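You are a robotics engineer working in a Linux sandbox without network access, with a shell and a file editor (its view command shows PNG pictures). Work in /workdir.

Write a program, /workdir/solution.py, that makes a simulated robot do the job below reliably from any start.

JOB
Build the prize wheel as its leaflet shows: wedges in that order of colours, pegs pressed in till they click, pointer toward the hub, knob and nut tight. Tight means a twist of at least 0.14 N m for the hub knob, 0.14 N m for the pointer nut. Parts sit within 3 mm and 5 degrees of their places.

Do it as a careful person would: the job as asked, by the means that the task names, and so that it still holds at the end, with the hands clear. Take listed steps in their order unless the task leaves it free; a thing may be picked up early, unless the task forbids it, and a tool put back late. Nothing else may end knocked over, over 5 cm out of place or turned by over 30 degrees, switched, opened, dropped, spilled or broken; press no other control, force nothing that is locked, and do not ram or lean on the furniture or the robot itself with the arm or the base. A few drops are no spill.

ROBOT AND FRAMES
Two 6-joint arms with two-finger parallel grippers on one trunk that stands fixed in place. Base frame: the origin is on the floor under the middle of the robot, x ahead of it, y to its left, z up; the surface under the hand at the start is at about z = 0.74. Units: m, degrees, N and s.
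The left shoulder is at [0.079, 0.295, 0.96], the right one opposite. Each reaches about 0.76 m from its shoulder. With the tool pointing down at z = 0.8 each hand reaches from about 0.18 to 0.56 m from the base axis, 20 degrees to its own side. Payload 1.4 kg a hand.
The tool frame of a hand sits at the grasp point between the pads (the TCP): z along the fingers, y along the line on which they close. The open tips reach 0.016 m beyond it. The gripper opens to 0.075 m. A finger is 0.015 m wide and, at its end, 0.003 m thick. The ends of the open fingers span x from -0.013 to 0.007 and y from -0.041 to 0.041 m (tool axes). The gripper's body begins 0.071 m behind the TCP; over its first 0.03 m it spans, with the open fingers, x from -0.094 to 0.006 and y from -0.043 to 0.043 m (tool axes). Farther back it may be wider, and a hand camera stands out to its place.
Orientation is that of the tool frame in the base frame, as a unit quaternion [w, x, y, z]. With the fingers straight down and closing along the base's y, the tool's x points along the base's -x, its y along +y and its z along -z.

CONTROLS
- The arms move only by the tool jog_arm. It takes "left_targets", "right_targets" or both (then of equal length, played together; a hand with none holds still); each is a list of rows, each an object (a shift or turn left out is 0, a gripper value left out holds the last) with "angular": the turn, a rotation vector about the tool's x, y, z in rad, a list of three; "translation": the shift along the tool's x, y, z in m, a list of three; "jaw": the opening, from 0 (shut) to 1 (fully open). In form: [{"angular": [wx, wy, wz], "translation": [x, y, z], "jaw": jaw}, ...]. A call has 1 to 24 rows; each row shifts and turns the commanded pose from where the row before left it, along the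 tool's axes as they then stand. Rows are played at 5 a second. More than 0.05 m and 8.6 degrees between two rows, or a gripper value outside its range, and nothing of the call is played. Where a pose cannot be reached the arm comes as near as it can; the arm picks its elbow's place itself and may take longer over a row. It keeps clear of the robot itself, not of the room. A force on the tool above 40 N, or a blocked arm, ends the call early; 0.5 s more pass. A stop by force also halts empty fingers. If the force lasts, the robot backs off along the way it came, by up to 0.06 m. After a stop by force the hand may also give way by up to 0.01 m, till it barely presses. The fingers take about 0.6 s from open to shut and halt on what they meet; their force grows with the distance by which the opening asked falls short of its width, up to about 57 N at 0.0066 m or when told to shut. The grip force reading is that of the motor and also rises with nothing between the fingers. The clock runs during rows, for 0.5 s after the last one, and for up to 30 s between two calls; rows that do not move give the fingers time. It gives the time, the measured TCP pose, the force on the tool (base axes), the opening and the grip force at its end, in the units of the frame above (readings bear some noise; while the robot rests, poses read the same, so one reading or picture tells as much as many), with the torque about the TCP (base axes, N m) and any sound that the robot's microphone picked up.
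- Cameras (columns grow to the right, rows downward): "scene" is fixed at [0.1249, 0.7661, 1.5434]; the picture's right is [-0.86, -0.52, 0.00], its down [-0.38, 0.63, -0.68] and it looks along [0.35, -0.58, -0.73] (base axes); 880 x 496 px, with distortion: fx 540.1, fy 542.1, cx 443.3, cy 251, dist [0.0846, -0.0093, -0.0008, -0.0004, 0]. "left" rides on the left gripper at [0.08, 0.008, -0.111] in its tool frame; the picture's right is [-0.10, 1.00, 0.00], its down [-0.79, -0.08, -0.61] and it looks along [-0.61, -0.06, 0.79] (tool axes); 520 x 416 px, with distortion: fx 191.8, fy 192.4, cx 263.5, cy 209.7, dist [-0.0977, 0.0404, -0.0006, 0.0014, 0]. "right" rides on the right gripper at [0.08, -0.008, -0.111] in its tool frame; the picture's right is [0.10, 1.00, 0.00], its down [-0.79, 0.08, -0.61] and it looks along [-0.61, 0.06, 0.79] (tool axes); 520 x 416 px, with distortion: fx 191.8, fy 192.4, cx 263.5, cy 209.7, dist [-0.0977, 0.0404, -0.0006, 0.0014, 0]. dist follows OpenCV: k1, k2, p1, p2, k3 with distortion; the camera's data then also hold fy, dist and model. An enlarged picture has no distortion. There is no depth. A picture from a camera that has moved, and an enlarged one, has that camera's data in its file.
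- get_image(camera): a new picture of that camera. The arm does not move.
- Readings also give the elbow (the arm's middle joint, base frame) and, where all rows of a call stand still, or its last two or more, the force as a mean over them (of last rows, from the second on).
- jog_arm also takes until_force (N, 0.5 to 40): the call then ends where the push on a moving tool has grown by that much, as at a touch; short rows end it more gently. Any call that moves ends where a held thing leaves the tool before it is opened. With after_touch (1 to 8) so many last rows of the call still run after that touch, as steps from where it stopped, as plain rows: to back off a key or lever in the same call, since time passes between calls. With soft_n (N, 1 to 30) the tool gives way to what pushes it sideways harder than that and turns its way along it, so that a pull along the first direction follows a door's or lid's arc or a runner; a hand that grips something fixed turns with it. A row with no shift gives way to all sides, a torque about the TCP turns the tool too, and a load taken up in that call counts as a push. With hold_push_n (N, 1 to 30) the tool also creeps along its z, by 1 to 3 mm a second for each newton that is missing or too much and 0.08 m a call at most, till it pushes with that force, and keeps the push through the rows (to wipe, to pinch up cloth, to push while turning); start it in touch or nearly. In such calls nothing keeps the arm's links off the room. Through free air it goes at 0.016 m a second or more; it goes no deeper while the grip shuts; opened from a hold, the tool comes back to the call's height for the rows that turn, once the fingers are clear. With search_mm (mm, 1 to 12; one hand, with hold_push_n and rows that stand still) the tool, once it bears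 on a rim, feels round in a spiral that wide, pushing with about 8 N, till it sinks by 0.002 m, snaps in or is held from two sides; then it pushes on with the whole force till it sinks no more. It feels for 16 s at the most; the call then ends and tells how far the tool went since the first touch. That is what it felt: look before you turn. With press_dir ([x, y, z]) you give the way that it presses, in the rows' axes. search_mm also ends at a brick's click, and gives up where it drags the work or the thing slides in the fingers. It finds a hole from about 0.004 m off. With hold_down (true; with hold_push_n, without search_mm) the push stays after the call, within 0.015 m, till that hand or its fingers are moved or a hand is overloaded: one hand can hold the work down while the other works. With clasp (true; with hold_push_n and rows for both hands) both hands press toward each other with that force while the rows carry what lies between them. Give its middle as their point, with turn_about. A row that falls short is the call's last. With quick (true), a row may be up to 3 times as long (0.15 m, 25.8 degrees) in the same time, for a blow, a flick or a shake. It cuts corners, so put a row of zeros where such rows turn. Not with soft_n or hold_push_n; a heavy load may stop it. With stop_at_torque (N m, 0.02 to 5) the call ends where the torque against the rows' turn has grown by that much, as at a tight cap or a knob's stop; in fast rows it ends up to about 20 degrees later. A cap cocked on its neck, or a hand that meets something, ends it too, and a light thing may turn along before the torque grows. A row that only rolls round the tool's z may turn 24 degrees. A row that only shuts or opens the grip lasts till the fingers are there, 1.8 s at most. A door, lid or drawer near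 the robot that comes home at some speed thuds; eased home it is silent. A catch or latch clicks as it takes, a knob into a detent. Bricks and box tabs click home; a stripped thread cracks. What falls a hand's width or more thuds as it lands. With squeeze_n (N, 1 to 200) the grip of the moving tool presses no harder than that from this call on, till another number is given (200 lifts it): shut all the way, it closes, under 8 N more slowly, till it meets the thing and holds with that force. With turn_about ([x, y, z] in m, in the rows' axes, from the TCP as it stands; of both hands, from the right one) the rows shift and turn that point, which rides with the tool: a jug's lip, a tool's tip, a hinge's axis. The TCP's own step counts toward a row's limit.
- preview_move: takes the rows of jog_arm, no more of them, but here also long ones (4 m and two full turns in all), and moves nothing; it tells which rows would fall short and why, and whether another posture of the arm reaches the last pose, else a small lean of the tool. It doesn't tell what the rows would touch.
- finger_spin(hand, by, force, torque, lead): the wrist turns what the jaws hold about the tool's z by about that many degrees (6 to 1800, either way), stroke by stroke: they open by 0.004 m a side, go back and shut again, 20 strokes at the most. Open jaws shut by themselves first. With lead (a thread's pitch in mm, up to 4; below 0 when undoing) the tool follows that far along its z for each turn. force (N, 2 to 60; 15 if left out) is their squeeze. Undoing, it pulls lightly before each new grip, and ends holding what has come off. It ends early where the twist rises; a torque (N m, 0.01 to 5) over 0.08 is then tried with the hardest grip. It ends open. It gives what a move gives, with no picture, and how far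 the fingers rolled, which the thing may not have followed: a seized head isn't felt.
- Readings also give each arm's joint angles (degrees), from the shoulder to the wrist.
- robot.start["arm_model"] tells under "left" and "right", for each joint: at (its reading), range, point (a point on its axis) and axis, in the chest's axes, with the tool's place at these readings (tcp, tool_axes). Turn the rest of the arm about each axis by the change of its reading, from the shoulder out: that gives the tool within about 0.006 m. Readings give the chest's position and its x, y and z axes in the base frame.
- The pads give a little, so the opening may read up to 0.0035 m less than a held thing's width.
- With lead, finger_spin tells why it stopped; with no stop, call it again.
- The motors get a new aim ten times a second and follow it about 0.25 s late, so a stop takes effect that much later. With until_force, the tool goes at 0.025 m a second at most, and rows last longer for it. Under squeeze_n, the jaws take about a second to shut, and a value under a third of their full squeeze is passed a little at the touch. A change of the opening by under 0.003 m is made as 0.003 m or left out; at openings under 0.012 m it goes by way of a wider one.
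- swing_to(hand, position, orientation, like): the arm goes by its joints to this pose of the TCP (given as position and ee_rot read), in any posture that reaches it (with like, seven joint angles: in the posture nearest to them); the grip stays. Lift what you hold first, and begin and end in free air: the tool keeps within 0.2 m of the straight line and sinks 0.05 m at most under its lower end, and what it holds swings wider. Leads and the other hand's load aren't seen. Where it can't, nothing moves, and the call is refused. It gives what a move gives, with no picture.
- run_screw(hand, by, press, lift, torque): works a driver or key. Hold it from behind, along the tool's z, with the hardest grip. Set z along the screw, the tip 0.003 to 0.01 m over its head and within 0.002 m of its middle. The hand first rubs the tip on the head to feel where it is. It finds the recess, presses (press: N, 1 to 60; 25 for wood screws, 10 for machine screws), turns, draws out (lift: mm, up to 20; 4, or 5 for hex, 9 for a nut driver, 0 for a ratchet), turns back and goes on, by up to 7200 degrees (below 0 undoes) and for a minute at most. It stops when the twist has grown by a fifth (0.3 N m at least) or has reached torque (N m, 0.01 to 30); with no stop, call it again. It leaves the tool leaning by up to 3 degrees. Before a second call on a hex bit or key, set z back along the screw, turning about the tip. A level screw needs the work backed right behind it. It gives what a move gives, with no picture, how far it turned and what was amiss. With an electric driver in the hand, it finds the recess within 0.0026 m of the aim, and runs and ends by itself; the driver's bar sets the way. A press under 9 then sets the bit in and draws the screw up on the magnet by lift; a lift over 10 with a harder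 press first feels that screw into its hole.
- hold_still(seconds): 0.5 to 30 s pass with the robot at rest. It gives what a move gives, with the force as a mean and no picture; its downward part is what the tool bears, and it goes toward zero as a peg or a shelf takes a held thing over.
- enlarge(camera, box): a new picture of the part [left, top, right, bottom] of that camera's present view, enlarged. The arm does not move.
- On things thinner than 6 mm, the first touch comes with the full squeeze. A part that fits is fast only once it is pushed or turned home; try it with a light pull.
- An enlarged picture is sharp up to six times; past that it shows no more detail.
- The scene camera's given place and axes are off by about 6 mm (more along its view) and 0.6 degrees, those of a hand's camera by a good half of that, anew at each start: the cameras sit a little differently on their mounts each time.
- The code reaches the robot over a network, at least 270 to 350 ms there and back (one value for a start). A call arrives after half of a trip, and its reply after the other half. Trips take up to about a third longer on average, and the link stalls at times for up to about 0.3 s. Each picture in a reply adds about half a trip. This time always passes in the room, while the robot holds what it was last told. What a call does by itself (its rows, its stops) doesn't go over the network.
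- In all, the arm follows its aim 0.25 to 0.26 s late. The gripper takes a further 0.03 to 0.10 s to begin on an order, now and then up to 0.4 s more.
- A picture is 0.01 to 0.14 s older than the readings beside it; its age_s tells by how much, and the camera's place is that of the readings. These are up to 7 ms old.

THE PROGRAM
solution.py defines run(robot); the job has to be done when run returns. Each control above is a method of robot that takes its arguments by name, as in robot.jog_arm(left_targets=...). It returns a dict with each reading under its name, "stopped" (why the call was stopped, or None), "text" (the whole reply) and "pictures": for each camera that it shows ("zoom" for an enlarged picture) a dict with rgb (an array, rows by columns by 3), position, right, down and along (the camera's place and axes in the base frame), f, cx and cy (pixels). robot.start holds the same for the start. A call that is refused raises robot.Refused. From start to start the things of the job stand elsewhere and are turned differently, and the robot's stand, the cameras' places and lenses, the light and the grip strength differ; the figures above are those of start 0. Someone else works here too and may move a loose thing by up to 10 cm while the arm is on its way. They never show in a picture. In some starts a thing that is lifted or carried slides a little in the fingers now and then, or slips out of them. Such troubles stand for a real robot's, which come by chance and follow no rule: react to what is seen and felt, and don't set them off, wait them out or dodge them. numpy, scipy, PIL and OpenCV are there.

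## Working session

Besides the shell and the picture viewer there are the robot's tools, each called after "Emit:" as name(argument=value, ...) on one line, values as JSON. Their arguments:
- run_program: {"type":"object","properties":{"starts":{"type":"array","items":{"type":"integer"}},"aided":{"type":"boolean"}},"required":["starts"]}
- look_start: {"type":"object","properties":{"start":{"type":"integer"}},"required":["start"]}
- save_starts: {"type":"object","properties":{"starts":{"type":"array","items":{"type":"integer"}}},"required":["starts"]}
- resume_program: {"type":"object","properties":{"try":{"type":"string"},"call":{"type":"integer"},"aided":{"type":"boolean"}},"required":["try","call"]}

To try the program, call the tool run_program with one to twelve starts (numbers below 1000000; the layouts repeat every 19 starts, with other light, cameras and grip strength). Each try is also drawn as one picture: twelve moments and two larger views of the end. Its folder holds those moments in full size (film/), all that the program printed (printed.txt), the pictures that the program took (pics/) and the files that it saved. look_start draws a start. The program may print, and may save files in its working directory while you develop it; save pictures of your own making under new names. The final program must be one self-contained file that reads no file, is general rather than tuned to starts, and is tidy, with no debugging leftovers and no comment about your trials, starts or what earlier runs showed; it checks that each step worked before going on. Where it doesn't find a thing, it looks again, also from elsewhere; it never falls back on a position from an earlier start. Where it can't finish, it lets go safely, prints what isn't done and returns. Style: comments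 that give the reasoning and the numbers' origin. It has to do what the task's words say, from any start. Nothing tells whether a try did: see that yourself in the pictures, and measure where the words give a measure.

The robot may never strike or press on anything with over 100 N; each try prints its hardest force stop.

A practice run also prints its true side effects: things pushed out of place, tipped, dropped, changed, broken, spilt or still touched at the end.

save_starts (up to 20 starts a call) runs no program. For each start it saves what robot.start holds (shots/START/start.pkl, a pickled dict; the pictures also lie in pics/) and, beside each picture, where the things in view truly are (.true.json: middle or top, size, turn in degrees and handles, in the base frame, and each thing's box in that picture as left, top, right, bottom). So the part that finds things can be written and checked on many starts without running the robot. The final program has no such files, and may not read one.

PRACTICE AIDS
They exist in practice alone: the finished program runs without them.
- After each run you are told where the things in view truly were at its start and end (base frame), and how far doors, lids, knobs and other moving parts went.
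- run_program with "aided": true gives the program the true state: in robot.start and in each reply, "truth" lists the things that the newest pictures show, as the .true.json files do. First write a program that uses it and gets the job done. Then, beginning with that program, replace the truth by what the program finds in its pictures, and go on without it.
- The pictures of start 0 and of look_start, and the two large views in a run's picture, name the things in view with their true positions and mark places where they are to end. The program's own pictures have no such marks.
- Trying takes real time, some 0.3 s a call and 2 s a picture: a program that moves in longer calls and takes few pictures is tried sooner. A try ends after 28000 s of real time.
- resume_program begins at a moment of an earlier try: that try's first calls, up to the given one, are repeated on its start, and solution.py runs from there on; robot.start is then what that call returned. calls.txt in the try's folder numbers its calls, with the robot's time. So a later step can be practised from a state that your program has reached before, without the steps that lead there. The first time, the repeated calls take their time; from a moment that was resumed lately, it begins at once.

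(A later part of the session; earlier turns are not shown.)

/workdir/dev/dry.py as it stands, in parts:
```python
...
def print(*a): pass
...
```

```bash
cd /workdir; cat dev/src/45_fit.py dev/src/50_find.py dev/src/55_bench.py
```

```text
# ---------------------------------------------------------------------------------------------
# Fitting a shape to the edges in a picture
# ---------------------------------------------------------------------------------------------

EDGE_DIRECTIONS = 8
Sighting = collections.namedtuple("Sighting", "pose information quality")


def edge_strength(across, along):
    """From 0 to 1; slopes count only as far as they run across the line."""
    slope = np.maximum(length(across) - length(along), 0)
    return slope ** 2 / (slope ** 2 + 0.12 ** 2)


def sample(image, pixels):
    pixels = pixels.astype(np.float32)
    return cv2.remap(image, pixels[..., 0], pixels[..., 1], cv2.INTER_LINEAR)


def drawn_lines(picture, shape, pose, screens):
    """Where the shape's lines fall in the picture, their normals there, and how they move with it.

    screens are the (shape, pose) pairs that may stand in the way.
    """
    eye = place_of(picture.pose)
    points, directions = shape.visible_outline(carry(inverse(pose), eye[None])[0])
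    points, directions = carry(pose, points), directions @ pose[:3, :3].T
    keep = picture.shows(picture.project(points), 4)
    for other, other_pose in screens:
        back = inverse(other_pose)
        keep[keep] = ~other.hides(carry(back, points[keep]), carry(back, eye[None])[0], 0.3 * MM)
    points, directions = points[keep], directions[keep]
    pixels = picture.project(points)
    slope = np.stack([picture.project(points + 1e-5 * axis) - pixels for axis in np.eye(3)], -1) / 1e-5
    normals = unit(np.einsum("nij,nj->ni", slope, directions))[:, ::-1] * [1, -1]
    motion = np.concatenate([-slope @ cross_matrix(points - place_of(pose)), slope], -1)
    return pixels, normals, motion


def rough_matches(slopes, pixels, normals, motion, root, scale):
    """The few best of many poses drawn from the prior, as steps from its middle."""
    draws = np.random.default_rng(0).uniform(-2.5, 2.5, (3000, 6)) * np.linspace(0.3, 1, 3000)[:, None] ** 0.3
    steps = draws @ root.T
    some = slice(None, None, len(pixels) // 200 + 1)
    moves = (np.float32(steps) @ np.float32(motion[some]).reshape(-1, 6).T).reshape(len(steps), -1, 2)
    blur = np.clip(0.12 * moves[::10].std(), 0.15 * MM * scale, 6)
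    reach = np.abs(moves[::10]).max() + 2 * blur
    low, high = np.maximum(pixels.min(0) - reach, 0).astype(int), (pixels.max(0) + reach).astype(int) + 1
    gx, gy = (slope[low[1]:high[1], low[0]:high[0]] for slope in slopes)
    moved = moves + np.float32(pixels[some] - low)
    direction = np.rint(np.arctan2(normals[some, 1], normals[some, 0]) / np.pi * EDGE_DIRECTIONS)
    score = np.zeros(len(steps))
    for k in range(EDGE_DIRECTIONS):
        lines = direction % EDGE_DIRECTIONS == k
        if lines.any():
            c, s = np.float32([np.cos(k * np.pi / EDGE_DIRECTIONS), np.sin(k * np.pi / EDGE_DIRECTIONS)])
            strength = edge_strength(c * gx + s * gy, c * gy - s * gx)
            score += sample(cv2.GaussianBlur(strength, (0, 0), blur), moved[:, lines]).sum(1)
    best = []
    for _ in range(3):
        best.append(score.argmax())
        score[length(moves[:, ::7] - moves[best[-1], ::7]).mean(1) < 3 * blur] = -1
    return steps[best], blur


def edges_near(slopes, pixels, normals, reach):
    """Offsets and strengths of the edges along each normal; the strength is 0 but at a peak."""
    offsets = np.arange(-reach, reach + 1.0)
    gx, gy = (sample(slope, pixels[:, None] + offsets[:, None] * normals[:, None]) for slope in slopes)
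    c, s = normals.T[:, :, None, None]
    across = c * gx + s * gy
    size, strength = length(across), edge_strength(across, c * gy - s * gx)[:, 1:-1]
    before, here, after = size[:, :-2], size[:, 1:-1], size[:, 2:]
    peak = (here > before) & (here >= after)
    fine = 0.5 * (after - before) / np.maximum(2 * here - before - after, 1e-9)
    # Beside a strong edge, a faint one is mostly its shadow.
    share = here / np.maximum(cv2.dilate(here, np.ones((1, 9))), 1e-9)
    return offsets[1:-1] + fine * peak, strength * peak * share


def observe(picture, shape, pose, spread, screens=()):
    """Fits the shape near pose, which is uncertain by the covariance spread (turn, then shift).

    Returns the best pose, what the picture tells about it (an inverse covariance), and the share
    of the shape's visible lines that found an edge.
    """
    slopes = picture.slopes
    scale = picture.focal[0] / length(place_of(pose) - place_of(picture.pose))    # pixels per metre
    sharpness = max(0.2 * MM * scale, 0.7)
    pixels, normals, motion = drawn_lines(picture, shape, pose, screens)
    best = Sighting(pose, np.zeros((6, 6)), 0.0)
    if len(pixels) < 20:
        return best
    starts, blur = rough_matches(slopes, pixels, normals, motion, np.linalg.cholesky(spread), scale)
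    for step in starts:
        for width in np.geomspace(sharpness + 1.5 * blur, sharpness, 3):
            pixels, normals, motion = drawn_lines(picture, shape, nudged(pose, step), screens)
            if len(pixels) < 20:
                break
            offsets, strength = edges_near(slopes, pixels, normals, int(4 * width) + 2)
            rows, change = np.einsum("ni,nij->nj", normals, motion), np.zeros(6)
            for _ in range(5):
                pull = strength * np.exp(-0.5 * ((offsets - (rows @ change)[:, None]) / width) ** 2)
                found = pull.sum(1)
                # The errors of neighbouring points go together: all count as some thirty.
                weight = found / (found + 0.2) * min(30 / len(found), 1) / sharpness ** 2
                information = rows.T @ (rows * weight[:, None])
                target = rows.T @ (weight * (pull * offsets).sum(1) / np.maximum(found, 1e-9))
                change = np.linalg.solve(information + inverse(spread), target - np.linalg.solve(spread, step))
            step = step + change
        else:
            quality = np.minimum(found, 1).mean()
            if quality > best.quality:
                best = Sighting(nudged(pose, step), information, quality)
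    return best
# ---------------------------------------------------------------------------------------------
# Finding the parts: colours voted into a map of the table, then shapes fitted to the best views
# ---------------------------------------------------------------------------------------------

CELL = 2 * MM
MAP_CORNER, MAP_SIZE = np.array([0.16, -0.6]), (372, 652)    # all that either arm can reach
CELLS = MAP_CORNER + (np.moveaxis(np.indices(MAP_SIZE), 0, -1) + 0.5) * CELL

# Shades as logarithms of ratios to the table's own colour, which takes out exposure and colour
# cast: brightness, red over green, blue over green.
SHADES = {"table": [(0.1, 0, 0), (-0.1, 0, 0), (-0.38, -0.01, 0)],
          "other": [(0.12, 0.14, -0.08), (-0.3, 0.14, -0.08), (0.3, 0.25, -0.18)],
          "white": [(0.6, 0.11, -0.02), (0.35, 0.1, 0.02), (0.1, 0.1, 0.05)],
          "black": [(-1.05, 0.06, 0.05), (-0.55, 0.09, 0.05)],
          "navy": [(-0.1, -0.02, 0.3), (-0.75, -0.11, 0.4)],
          "red": [(0, 0.6, 0), (-0.5, 0.8, 0)],
          "orange": [(0.2, 0.42, -0.42), (-0.1, 0.55, -0.65)],
          "yellow": [(0.25, 0.15, -0.5), (0, 0.24, -0.85), (-0.3, 0.25, -0.55)],
          "green": [(0.1, -0.32, -0.3), (-0.4, -0.5, -0.45)],
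          "blue": [(0.22, -0.26, 0.32), (-0.3, -0.4, 0.42)],
          "purple": [(0.2, 0.28, 0.42), (-0.3, 0.42, 0.62)]}
COLOURS = list(SHADES)
UNSEEN = len(COLOURS)


def at_height(places, height):
    return np.concatenate([places[..., :2], np.broadcast_to(height, places.shape[:-1])[..., None]], -1)


def cell_of(points):
    index = np.floor((points[..., :2] - MAP_CORNER) / CELL).astype(int)
    return np.clip(index[..., 0], 0, MAP_SIZE[0] - 1), np.clip(index[..., 1], 0, MAP_SIZE[1] - 1)


def grown(image, margin):
    """Each cell takes the largest value within margin of it."""
    width = 2 * int(round(margin / CELL)) + 1
    disc = length(np.moveaxis(np.indices((width, width)) - width // 2, 0, -1)) <= width / 2 - 0.2
    return cv2.dilate(image.astype(np.float32), disc.astype(np.uint8)).astype(image.dtype)


def silhouette(picture, solids, pose, depth=np.inf):
    """Of the solids, from their tops down to this depth."""
    mask = np.zeros(picture.rgb.shape[:2], np.uint8)
    for corners in (carry(pose, solid.corners) for solid in solids):
        pixels = np.clip(picture.project(corners[corners[:, 2] > corners[:, 2].max() - depth]), -5000, 5000)
        cv2.fillConvexPoly(mask, cv2.convexHull(np.rint(pixels).astype(np.int32)), 1)
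    return mask


def shades_of(picture):
    tone = np.log(cv2.GaussianBlur(picture.rgb.astype(np.float32), (0, 0), 0.6) + 12)
    return np.dstack([tone.mean(2), tone[..., 0] - tone[..., 1], tone[..., 2] - tone[..., 1]])


def table_shade(pictures):
    """The table's colour in one camera: most of the middle of the work area is bare table."""
    middle, seen = at_height(np.mgrid[0.4:0.65:0.01, -0.25:0.5:0.01].reshape(2, -1).T, 0.0), []
    for picture in pictures:
        pixels = picture.project(middle)
        columns, rows = pixels[picture.shows(pixels)].astype(int).T
        seen.append(shades_of(picture)[rows, columns])
    return np.median(np.vstack(seen), axis=0)


def colour_labels(picture):
    """The number of each pixel's colour; UNSEEN where the hand is in the way."""
    shade = shades_of(picture) - picture.arm.table_shade
    hand = cv2.dilate(silhouette(picture, picture.hand.solids, picture.tool), np.ones((7, 7))) > 0
    bare = (length(shade[..., 1:]) < 0.04) & ~hand
    if bare.mean() > 0.03:    # the exposure changes from picture to picture
        shade[..., 0] -= np.median(shade[bare, 0])
    weight = np.float32([0.3, 1, 1])    # light and shadow change the brightness most
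    shades = np.float32([s for colour in COLOURS for s in SHADES[colour]]) * weight
    number = np.repeat(np.arange(UNSEEN, dtype=np.uint8), [len(SHADES[colour]) for colour in COLOURS])
    return np.where(hand, UNSEEN, number[(2 * (shade * weight) @ shades.T - (shades ** 2).sum(1)).argmax(2)])


def colour_shares(pictures, height, blanked=()):
    """For each colour and cell, the share of the views that show that colour at this height.

    The blanked parts are left out of the pictures, with what they hide.
    """
    coarse = at_height(cv2.resize(CELLS, None, fx=0.25, fy=0.25, interpolation=cv2.INTER_AREA), height)
    votes, cells = np.zeros((UNSEEN + 1, *MAP_SIZE), np.float32), np.indices(MAP_SIZE)
    for picture in pictures:
        sight = coarse - place_of(picture.pose)
        ahead = unit(sight) @ picture.pose[:3, 2] > 0.3
        # Near and steep views count most: they are sharp, and little hides in them.
        weight = ahead * np.maximum(-unit(sight)[..., 2], 0) ** 2 / length(sight)
        fine = cv2.resize(np.dstack([picture.project(coarse), weight]).astype(np.float32), MAP_SIZE[::-1])
        blank = np.zeros(picture.labels.shape, np.uint8)
        for part in blanked:
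            blank |= silhouette(picture, part.shape.solids, part.pose)
        labels = np.where(cv2.dilate(blank, np.ones((5, 5))), UNSEEN, picture.labels)
        label = cv2.remap(labels, fine[..., 0], fine[..., 1], cv2.INTER_NEAREST, borderValue=UNSEEN)
        votes[label, cells[0], cells[1]] += fine[..., 2]
    return votes[:UNSEEN] / np.maximum(votes[:UNSEEN].sum(0), 1e-6)


def plan_of(shape, pose, corner=MAP_CORNER, size=MAP_SIZE):
    """Height of a shape over each cell, 0 beside it."""
    plan = np.zeros(size, np.float32)
    for corners in sorted((carry(pose, solid.corners) for solid in shape.solids), key=lambda c: c[:, 2].max()):
        outline = np.rint(((corners[:, 1::-1] - corner[::-1]) / CELL - 0.5) * 16).astype(np.int32)
        cv2.fillConvexPoly(plan, cv2.convexHull(outline), float(corners[:, 2].max()), shift=4)
    return plan


def likely_poses(share, inland, part, rest, floor, count):
    """The best matches of the part's plan in a map of its colour. inland: distance to the floor."""
    period = part.period if rest.upright else 360 * DEG
    yaws = np.arange(0, period or DEG, 10 * DEG)
    half = int(length(carry(rest.pose, part.shape.corners)[:, :2]).max() / CELL) + 5
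    stencils = []
    for yaw in yaws:
        plan = plan_of(part.shape, turn(2, yaw) @ rest.pose, np.full(2, -(half + 0.5) * CELL), (2 * half + 1,) * 2) > 0
        border = grown(plan, 7 * MM) & ~grown(plan, 2 * MM)
        stencils.append(np.float32(plan / plan.sum() - 1.2 * border / border.sum()))
    # What is printed on the leaflet has no bare table near it.
    allowed = inland < scipy.ndimage.distance_transform_edt(plan).max() * CELL + 12 * MM
    blobs, found = scipy.ndimage.label((share > 0.25) & allowed)[0], []
    padded = np.pad(share, 2 * half)
    for rows, columns in scipy.ndimage.find_objects(blobs):
        if share[rows, columns].sum() > 0.25 * plan.sum():
            window = padded[rows.start + half:rows.stop + 3 * half, columns.start + half:columns.stop + 3 * half]
            scores = np.array([cv2.matchTemplate(window, s, cv2.TM_CCORR) for s in stencils]) * allowed[rows, columns]
            for _ in range(count):
                k, *cell = np.unravel_index(scores.argmax(), scores.shape)
                place = CELLS[rows, columns][tuple(cell)]
                found.append((scores.max(), upright(np.r_[place, floor], yaws[k]) @ rest.pose))
                # The plan of a stubby thing on its side leaves in doubt which way it points.
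                alike = np.abs(wrap(yaws - yaws[k])) < (45 if rest.toppled else 360) * DEG
                scores[alike] *= apart(CELLS[rows, columns], place) > max(0.3 * part.shape.size, 12 * MM)
    return [pose for score, pose in sorted(found, key=lambda find: -find[0])[:count] if score > 0.18]


def spread_of(lean, yaw, level, height):
    """Covariance of a pose from its uncertainties in degrees and millimetres."""
    return np.diag(np.r_[lean * DEG, lean * DEG, yaw * DEG, level * MM, level * MM, height * MM] ** 2)


def best_views(pictures, shape, pose, count):
    """The pictures that show most of the shape, from different sides."""
    points = carry(pose, shape.corners[::len(shape.corners) // 30 + 1])
    worth = []
    for picture in pictures:
        pixels = picture.project(points)
        columns, rows = pixels[picture.shows(pixels, 6)].astype(int).T
        share = (picture.labels[rows, columns] != UNSEEN).sum() / len(points)
        worth.append(share ** 3 * cv2.contourArea(cv2.convexHull(np.float32(np.clip(pixels, -999, 999)))) ** 0.25)
    sights, worth, chosen = unit(np.array([place_of(p.pose) for p in pictures]) - points.mean(0)), np.array(worth), []
    worth *= np.sqrt(np.maximum(sights[:, 2], 0))
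    while len(chosen) < count and worth.max() > 0:
        chosen.append(worth.argmax())
        worth *= np.minimum(length(sights - sights[chosen[-1]]) / 0.5, 1) ** 0.5
    return [pictures[k] for k in chosen]


def fit_to_views(pictures, shape, pose, spread, screens=()):
    """Pose and its covariance after a Kalman update by each picture, and their mean quality."""
    wobble, qualities = spread_of(0.1, 0.1, 0.6, 0.6), []    # of a calibrated camera
    for picture in pictures:
        seen = observe(picture, shape, pose, spread + wobble, [(picture.hand, picture.tool), *screens])
        qualities.append(seen.quality)
        if seen.quality > 0.3:
            gain = spread @ inverse(spread + wobble)
            left = inverse(seen.information + inverse(spread + wobble))
            pose = nudged(pose, gain @ difference(seen.pose, pose))
            spread = spread - gain @ (spread + wobble - left) @ gain.T
    return pose, spread, np.mean(qualities) if qualities else 0.0


def colour_fit(pictures, shape, pose, colour):
    """From 0 to 1: how far this colour fills the shape in the pictures, and ends at its outline."""
    counts = np.zeros((2, 2))
    for picture in pictures:
        # The bearing's bright steel is white where it faces up; its sides mirror the table.
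        mask = face = silhouette(picture, shape.solids, pose, 8 * MM if shape is BEARING else np.inf)
        if shape is PEG and lean_of(pose) < 30 * DEG:    # its shank is hidden, its sides tinted by what it stands in
            face = silhouette(picture, shape.solids[1:], pose, 4 * MM)
        reach = int(2 * MM * picture.focal[0] / length(place_of(pose) - place_of(picture.pose))) + 1
        near, far = (cv2.dilate(mask, np.ones((3, 3)), iterations=k * reach) for k in (1, 2))
        for count, zone in zip(counts, (face > 0, far > near)):
            labels = picture.labels[zone]
            count += (labels == COLOURS.index(colour)).sum(), (labels != UNSEEN).sum()
    inside, outside = counts[:, 0] / np.maximum(counts[:, 1], 1)
    return np.sqrt(inside) * (1 - outside)


def is_taken(part, pose, others):
    """Whether the part would lie in another one, or so near one of its colour that it may be the same."""
    core = carry(pose, part.shape.corners.mean(0)[None])
    return any(other.shape.distance(carry(inverse(other.pose), core))[0]
               < (6 if other.colour == part.colour else 4) * MM for other in others)


class Plan:
    """The colours of what lies on a floor at this height, give or take doubt millimetres.

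    shelf is a map of where there is such a floor; for the table, the pictures tell that.
    """

    def __init__(self, pictures, floor=0.0, doubt=2.0, shelf=None):
        self.pictures, self.floor, self.doubt = pictures, floor, doubt
        self.shares = functools.lru_cache()(lambda height: colour_shares(pictures, floor + height * MM))
        self.inland = scipy.ndimage.distance_transform_edt(self.shares(3)[0] < 0.4 if shelf is None else ~shelf) * CELL

    def candidates(self, part, count, known):
        """Where such a part may be, as (merit, pose, rest), best first."""
        shape, finds, colour = part.shape, [], COLOURS.index(part.colour)
        free = np.all([plan_of(other.shape, other.pose) < self.floor + 3 * MM for other in known], axis=0)
        for rest in part.rests:
            if rest.hanging and self.floor != RACK_TOP or rest.toppled and not part.lost_at:
                continue
            # In slanting views a part hides the table behind it; only its plan has its colour at two heights.
            heights = [[(3, 10), (10, 16)], [(10,), (28,)]][shape is BEARING][rest.toppled]
            share = free * np.min([self.shares(height)[colour] for height in heights], axis=0)
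            yaw = 20 if shape is DISC or rest.toppled else 0.4 / max(shape.size, 0.05)
            spread = spread_of(5 if self.floor else 0.7, yaw, 2.5, self.doubt)
            for pose in likely_poses(share, self.inland, part, rest, self.floor, count + 4):
                views = [] if is_taken(part, pose, known) else best_views(self.pictures, shape, pose, 3)
                if colour_fit(views, shape, pose, part.colour) > 0.35:
                    pose, _, quality = fit_to_views(views, shape, pose, spread, [(FLOOR, pose @ inverse(rest.pose))])
                    finds.append((quality * colour_fit(views, shape, pose, part.colour), pose, rest))
        return sorted(finds, key=lambda find: -find[0])


def level(arms, pictures, parts):
    """Moves the frame so that the table is at z = 0, going by the parts that lie on it."""
    feet = np.array([place_of(part.footing) for part in parts if part.pose is not None])
    rows, weight = np.c_[np.ones(len(feet)), feet[:, :2] - [0.5, 0]], np.ones(len(feet))
    for _ in range(5):    # the last term: the robot's stand leans by a degree at most
        plane = np.linalg.solve(rows.T @ (rows * weight[:, None]) + np.diag([0, 1, 1]) * (MM / DEG) ** 2,
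                                rows.T @ (weight * feet[:, 2]))
        weight = 1 / (1 + ((feet[:, 2] - rows @ plane) / (1.5 * MM)) ** 2)
    correction = shift(0.5) @ rigid([-plane[2], plane[1], 0], [0, 0, -plane[0]]) @ shift(-0.5)
    for arm in arms:
        arm.reseat(correction)
    for thing in pictures + [part for part in parts if part.pose is not None]:
        thing.pose = correction @ thing.pose
    for picture in pictures:
        picture.tool = correction @ picture.tool
# ---------------------------------------------------------------------------------------------
# What stands in the way, as heights over the table
# ---------------------------------------------------------------------------------------------

def patches(mask):
    """The mask without its specks and its small holes."""
    mask = np.pad(scipy.ndimage.binary_opening(mask, iterations=3), 9, "edge")
    return scipy.ndimage.binary_closing(mask, np.ones((3, 3)), iterations=5)[9:-9, 9:-9]


def table_and_fixtures(pictures, parts):
    """Which cells are table, and how high the things on it are that do not belong to the kit."""
    shares = colour_shares(pictures, 0.0, parts)
    bare = scipy.ndimage.binary_opening(shares[0] > 0.5, iterations=2)
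    blobs = scipy.ndimage.label(bare)[0]
    bare = blobs == np.bincount(blobs[bare]).argmax()
    # The top is a rectangle; its near edge gives the direction.
    columns = np.nonzero(bare.sum(0) > 25)[0]
    edge = CELLS[bare.argmax(0)[columns], columns]
    along_x, along_y = cv2.fitLine(np.float32(edge / MM), cv2.DIST_L1, 0, 0.01, 0.001)[:2, 0]
    depth, side = CELLS @ [1, -along_x / along_y], CELLS @ [along_x / along_y, 1]
    front = np.median(edge @ [1, -along_x / along_y])
    left, right = np.percentile(side[bare], [99.8, 0.2])
    inside = np.minimum(depth - front, np.minimum(left - side, side - right))
    # The rack hides some table behind it, but only its own plan is covered at the height of its top too.
    # What is black there is a deep shadow.
    top = np.delete(colour_shares(pictures, RACK_TOP, parts), COLOURS.index("black"), 0)
    covered = np.minimum(shares[1:].sum(0), top[1:].sum(0)) * (inside > 8 * MM)
    solid, faint = patches(covered > 0.7), patches(covered > 0.35)
    # The one wide thing within reach is the leaflet, which stands behind the kit and leans back by
    # 37 degrees. In the shade, its paper passes for table in some views.
    core = solid & (scipy.ndimage.distance_transform_edt(faint) * CELL > 40 * MM) & (CELLS[..., 0] > 0.55)
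    wide = faint & grown(core, 80 * MM)
    solid |= scipy.ndimage.binary_erosion(wide, border_value=1)
    run = np.cumsum(solid, 0)
    run = (run - np.maximum.accumulate(run * ~solid, 0)) * CELL
    heights = np.float32(solid * np.where(wide, np.minimum(6 * MM + 1.45 * run, 0.3), RACK_TOP + 1 * MM))
    heights[CELLS[..., 0] < 0.19] = 0.17    # the plate that carries the arms
    return inside, heights


def skin(solids, spacing):
    """Points spread over the surfaces of these solids."""
    points = []
    for solid in solids:
        ends = zip(solid.corners.min(0), solid.corners.max(0))
        grid = np.stack(np.meshgrid(*(np.arange(low, high, spacing) for low, high in ends)), -1).reshape(-1, 3)
        depth = solid.distance(grid)
        points += [solid.corners, along_lines(solid.edges[:, 0], solid.edges[:, 1], spacing)[0],
                   grid[(depth < 1e-6) & (depth > -spacing)]]
    points = np.vstack(points)
    return points[np.unique(np.rint(points / (0.6 * spacing)), axis=0, return_index=True)[1]]


@functools.lru_cache(maxsize=None)
def hand_skin(gap_mm):
    """Points on the hand, each with its rank: the farther from the tips, the more room it gets."""
    solids = hand_shape(gap_mm).solids
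    groups = skin(solids[:2], 3 * MM), skin(solids[2:8], 6 * MM), skin(solids[8:] + HAND_BACK, 12 * MM)
    return np.vstack(groups), np.repeat([0, 1, 2], list(map(len, groups)))


class Obstacles:
    """Whatever is clear of these heights can also go straight up."""

    # Room beside and under the hand, by ease and by rank. The last is for travelling, when the soft
    # wrist trails the other joints by up to 15 mm.
    ROOM = np.array([(2, 0.5), (4, 1.5), (8, 4.5), (14, 11), (25, 20)]) * MM
    LAYER = np.array([(0, 1, 2), (1, 2, 3), (4, 4, 4)])

    def __init__(self, fixtures, parts):
        self.heights = np.max([fixtures] + [plan_of(part.shape, part.pose) for part in parts], axis=0)
        self.layers = np.array([grown(self.heights, beside) + under for beside, under in self.ROOM])

    def clears(self, tools, gap, ease=0, load=None):
        """For each tool pose, whether the hand is clear. ease: 0 barely, 1 well, 2 for travelling."""
        points, rank = hand_skin(2 * round(gap / 2 / MM))
        if load is not None:
            points, rank = np.vstack([points, load]), np.r_[rank, np.zeros(len(load), int)]
        places = carry(tools, points)
        return (places[..., 2] > self.layers[(self.LAYER[ease, rank], *cell_of(places))]).all(-1)
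```

```bash
cd /workdir; grep -n "TROUBLE" -B34 runs/063_start131/log.txt | grep -v "glide\|~ settle\|travel" | cut -d- -f2- | cut -c1-130 | tail -30; echo; grep -n "TROUBLE" -B30 -A28 runs/063_start134/log.txt | grep -v "glide\|~ settle\|travel" | cut -d- -f2- | cut -c1-130
```

```text
#536 ~ T peg(369,-96,84 y0 t1)
#536 settle [0.1 -0.5 1.2] trim [-0.3 -0.1 0.0] [1.0 -0.2 2.2]
#537 probe sunk 1.01 [0.4 -0.9] [-1.1 2.0 0.2]
#538 T wedge(432,-95,51 y-65 t1)
#538 probe sunk 2.00 [0.6 -1.3] [-0.7 0.4 2.3]
#539 probe sunk 2.29 [0.9 -1.7] [-1.0 -0.1 1.6]
#540 ~ T peg(369,-96,75 y0 t1)
#540 probe sunk 2.49 [1.3 -2.2] [-0.2 1.7 2.8]
#541 probe sunk 2.61 [1.5 -2.4] [-1.5 1.2 4.0]
#542 ~ T peg(370,-96,102 y0 t1)
#543 ~ T peg(368,-93,98 y0 t1)
#544 ~ T peg(368,-93,101 y0 t1)
#545 held peg 5 q 0.77 merit 0.00 [-0.0 -0.3 -0.1] [0.1 -0.1 -0.0]
#545   change in tool axes [0.0 -0.2 0.2] [-0.0 0.0 0.1] gap 12.60
#546 sight disc q 0.42 merit 0.00 [0.1 -0.1 1.3] [0.3 -0.0 0.3]
#547 spot purple wedge q 0.73 merit 0.48 [0.3 0.3 -0.7] [-0.2 -0.7 0.1]
#548 ~ T peg(372,-95,84 y0 t1)
#549 ~ T peg(371,-95,82 y0 t1)
#549 settle [0.3 1.3 -0.4] trim [-0.5 -0.2 -0.1] [1.2 -1.1 2.5]
#550 settle [-0.5 -1.2 0.2] trim [-0.3 -0.2 0.1] [1.5 -0.5 2.4]
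#551 settle [-0.5 0.1 -0.5] trim [-0.3 -0.3 0.1] [1.6 -0.5 2.6]
#552 ~ T peg(370,-94,76 y0 t1)
#552 probe sunk 1.45 [-0.2 -0.2] [-0.3 0.9 1.8]
#553 probe sunk 1.70 [0.4 -1.0] [-1.3 1.4 2.2]
#554 probe sunk 2.27 [0.7 -1.2] [-1.4 1.1 1.6]
#555 T wedge(467,-49,52 y-3 t1) peg(371,-96,74 y0 t1)
#555 probe sunk 2.63 [1.3 -2.0] [-1.4 0.5 2.5]
#556 probe sunk 2.90 [1.9 -2.4] [-1.8 2.0 2.7]
#557 T wedge(378,-94,51 y-124 t0) peg(372,-97,102 y0 t1)
816:#557 TROUBLE the peg 5 does not go in

#354 lower 4.84 -> 0.20 push 3.00 [1.6 -1.6] 4.60
#355 T disc(424,-74,49 y120 t0) wedge(451,-27,51 y60 t0) wedge(396,-27,51 y120 t0) wedge(369,-74,51 y-180 t0) wedge(397,-122,51 y-
#357 spot peg 6 q 0.72 merit 0.56 [5.2 4.9 0.0] [0.4 0.8 3.8]
#357 CHECKPOINT
#357 HOVER peg 6 left 0.04
#360 sight disc q 0.68 merit 0.00 [-0.1 -0.1 -1.0] [-1.1 -2.3 2.2]
#361 spot peg 6 q 0.93 merit 0.83 [0.1 0.5 -0.0] [-1.0 0.1 1.0]
#363 settle [-0.0 -0.2 0.8] trim [-0.2 -0.2 0.1] [0.6 -0.3 1.3]
#364 reach peg 6 [-1.0 0.9 0.2]
#365 gap 12.60 of 14.00
#365 lean [5.4 5.2 -0.0] [5.3 5.3 0.0] foot [-0.7 0.9 13.0]
#366 T disc(424,-74,49 y120 t2) wedge(451,-27,50 y60 t2) wedge(397,-27,52 y120 t3) wedge(369,-74,51 y180 t2) wedge(396,-121,52 y-1
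#366 push 6 [1.9 0.1 6.1] 12.70
#367 T wedge(397,-27,53 y119 t6)
#367 push 14 [1.2 -0.1 3.1] 15.80
#368 push 20 [0.2 0.7 1.1] 21.20
#369 push 25 [-1.2 1.9 -1.0] 25.30
#370 T disc(424,-74,49 y119 t0) wedge(452,-27,51 y59 t0) wedge(398,-28,54 y119 t8) wedge(370,-74,51 y179 t0) wedge(396,-121,51 y-1
#371 T wedge(397,-26,51 y120 t0)
540:#372 TROUBLE the peg 6 did not click
#375 CHECKPOINT
#386 relocate disc 0.61 [-0.1 0.2 -0.8] [0.6 3.9 -0.5]
#386 relocate stand 0.61 [0.0 -0.0 0.0] [-0.2 0.3 -0.0]
#386 inspect red wedge 0.91 0.82 [-0.1 -0.1 0.1] [0.3 -0.8 0.1]
#386 inspect yellow wedge 0.83 0.55 [0.2 -0.1 0.5] [-0.2 -0.1 0.3]
#386 inspect blue wedge 0.68 0.63 [-0.3 0.7 -0.8] [0.2 -0.9 1.3]
#386 inspect orange wedge 0.84 0.24 [-0.6 0.2 -0.1] [0.2 -0.4 0.1]
#386 inspect green wedge 0.90 0.84 [-0.1 -0.2 -0.1] [0.1 -0.1 -0.2]
#386 inspect purple wedge 0.91 0.83 [0.2 -0.0 0.1] [0.1 -0.2 -0.1]
#386 inspect peg 6 0.87 0.81 [-4.2 -4.9 0.1] [0.4 -1.5 -4.1]
#386 CHECKPOINT
#386 HOVER peg 6 right 0.04
#389 sight disc q 0.67 merit 0.00 [0.1 -0.1 -0.0] [0.6 0.1 0.3]
#390 spot peg 6 q 0.95 merit 0.95 [-0.5 -0.3 -0.0] [-0.2 -0.2 0.5]
#392 settle [-0.4 -0.2 -1.8] trim [0.2 -0.4 -0.0] [1.2 -0.1 1.9]
```

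```bash
cd /workdir; python3 dev/final.py; grep -n "note(\|checkpoint(\|# dev" solution.py | head; wc solution.py; python3 -c "import ast;ast.parse(open('solution.py').read());print('ok')"; grep -n "open(\|pickle\|np.load\|truth\|imread\|imwrite" solution.py | head
```

```text
undefined []
unused local colour_fit count
2580 lines; long: []
2536:    def take_note(self):
2557:                self.take_note()
  2580  16950 137457 solution.py
ok
```

```bash
cd /workdir; sed -n 1,80p solution.py; sed -n 2480,2580p solution.py; cp solution.py dev/final_v1.py
```

```text
"""Builds the prize wheel of the leaflet with two soft arms and their hand cameras."""
import collections
import functools
import itertools

import cv2
import numpy as np
import scipy.ndimage
import scipy.sparse
import scipy.sparse.csgraph
from scipy.spatial import ConvexHull
from scipy.spatial.transform import Rotation

MM = 1e-3
DEG = np.pi / 180
UP = np.array([0.0, 0.0, 1.0])
SIDES = ("left", "right")


class Trouble(Exception):
    """A step went wrong in a way that a fresh look and another attempt may mend."""


# ---------------------------------------------------------------------------------------------
# Frames. A pose is a 4 x 4 matrix; most helpers also take stacks of them.
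# ---------------------------------------------------------------------------------------------

def turn(axis, angle):
    """Pose that turns by angle about x, y or z (axis 0, 1 or 2)."""
    angle = np.asarray(angle, float)
    pose = np.tile(np.eye(4), angle.shape + (1, 1))
    i, j = (axis + 1) % 3, (axis + 2) % 3
    pose[..., i, i] = pose[..., j, j] = np.cos(angle)
    pose[..., j, i] = np.sin(angle)
    pose[..., i, j] = -np.sin(angle)
    return pose


def shift(x=0.0, y=0.0, z=0.0):
    offset = np.stack(np.broadcast_arrays(x, y, z), -1)
    pose = np.tile(np.eye(4), offset.shape[:-1] + (1, 1))
    pose[..., :3, 3] = offset
    return pose


def upright(point, yaw=0.0):
    point = np.asarray(point, float)
    return shift(point[..., 0], point[..., 1], point[..., 2]) @ turn(2, yaw)


def rigid(rotation_vector, offset):
    pose = shift(*offset)
    pose[:3, :3] = Rotation.from_rotvec(rotation_vector).as_matrix()
    return pose


def nudged(pose, step):
    """The pose turned about its own origin by step[:3] and shifted by step[3:], in base axes."""
    result = rigid(step[:3], pose[:3, 3] + step[3:])
    result[:3, :3] = result[:3, :3] @ pose[:3, :3]
    return result


def difference(pose, other):
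    """The step that nudges other into pose."""
    spin = Rotation.from_matrix(pose[:3, :3] @ other[:3, :3].T).as_rotvec()
    return np.r_[spin, pose[:3, 3] - other[:3, 3]]


def inverse(pose):
    return np.linalg.inv(pose)


def carry(pose, points):
    return points @ np.swapaxes(pose[..., :3, :3], -1, -2) + pose[..., None, :3, 3]


def place_of(pose):
    return pose[..., :3, 3]

            hold, width, _ = self.hover_over(stand, stand.rest.firm, costs)
            self.sight([stand], place_of(stand.pose), 0.08, 1)
            self.slide([stand], stand, hold, width, [site])
            self.sight([stand], place_of(stand.pose), 0.08, 4)
        stand.fitted = True

    def work_on(self, parts):
        """One move toward getting these parts of a step done."""
        bench, shape = self.bench, parts[0].shape
        for part in parts:    # a peg that has keeled over in its hole is taken out and put in again
            if shape is PEG and part.fitted and lean_of(part.pose) > 15 * DEG:
                part.fitted, part.rest = False, part.rests[1]
        begun = [part for part in parts if part.fitted]
        if shape is STAND:
            self.bring_stand()
        elif begun:
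            (self.press if shape is PEG else self.screw)(begun[0])
        else:
            leg = bench.plan(parts)
            if shape in (WEDGE, PEG) and (angle := bench.handier_turn(leg.part or parts[0])):
                return self.turn_wheel(angle)
            if np.isinf(leg.cost):
                site = bench.stand.pose
                leg = best_of(bench.plan_access(part, site, plan_of(FINISHED, site)) for part in parts)
            if np.isinf(leg.cost):
                parts[0].lose()    # it may be something else that lies there
                raise Trouble(f"no hand can move the {parts[0].name} as it has to")
            self.carry_out(leg)
        if shape in (WEDGE, PEG, NUT) and all(part.done for part in parts):
            self.unsure = True

    def advance(self):
        """Does the next thing that the state of the work calls for; False when there is none."""
        bench, parts = self.bench, self.bench.due()
        # The leaflet shows the red wedge under the pointer. That is set while the hub is free, and at the end.
        red = bench.parts["red wedge"]
        askew = wrap(yaw_of(bench.stand.pose) - yaw_of(red.pose)) if not parts or parts[0].shape is COLLAR else 0.0
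        # What was sought in vain waits for its turn: it may show once other things have been moved.
        at_hand = [part for part in parts if part.pose is not None]
        wanted = [part for part in bench.lost() if not part.sought or part in parts and not at_hand]
        if bench.inside is None:
            self.prepare()
        elif self.unsure and bench.stand.pose is not None:
            self.look_over()
        elif wanted:
            self.search(wanted[0])
        elif self.suspect is not None:
            self.look_at(self.suspect)
        elif abs(askew) > 3 * DEG:
            self.turn_wheel(askew)
        elif parts:
            self.work_on(at_hand)
        else:
            return False
        return True

    def take_note(self):
        """What has to be done differently, or looked at again, after a mishap with the hand where it is."""
        hand, stand = place_of(self.arm.pose), self.bench.stand.pose
        self.shaken = True
        self.arm.shunned.append(self.arm.joints)
        self.unsure |= stand is not None and apart(hand, place_of(stand)) < 0.13
        if hand[2] < 65 * MM and not (self.bench.stand.fitted and apart(hand, place_of(stand)) < 0.08):
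            self.suspect = at_height(hand, 0.0)

    def build(self):
        """Works on through mishaps, for as long as there is hope."""
        mishaps = collections.Counter()
        for _ in range(MOVES):
            try:
                if self.shaken:
                    self.withdraw()
                if not self.advance():
                    return
            except self.setbacks as trouble:
                print(f"Mishap: {trouble}.")
                mishaps[str(trouble)] += 1
                self.take_note()
                if sum(mishaps.values()) > MISHAPS or mishaps[str(trouble)] > REPEATS:
                    return

    def retire(self):
        """Leaves the hands empty and clear, and says how the job stands."""
        for move in [self.withdraw] * self.shaken + [self.park]:
            try:
                move()
            except self.setbacks as trouble:
                print(f"Mishap: {trouble}.")
        undone = [part.name for part in self.bench.parts.values() if not part.done]
        if undone or self.unsure:
            print("Not done:", ", ".join(undone) or "the last look over the wheel")
        else:
            print("The prize wheel is built.")


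def run(robot):
    job = Job(robot)
    try:
        job.build()
    finally:
        job.retire()
```

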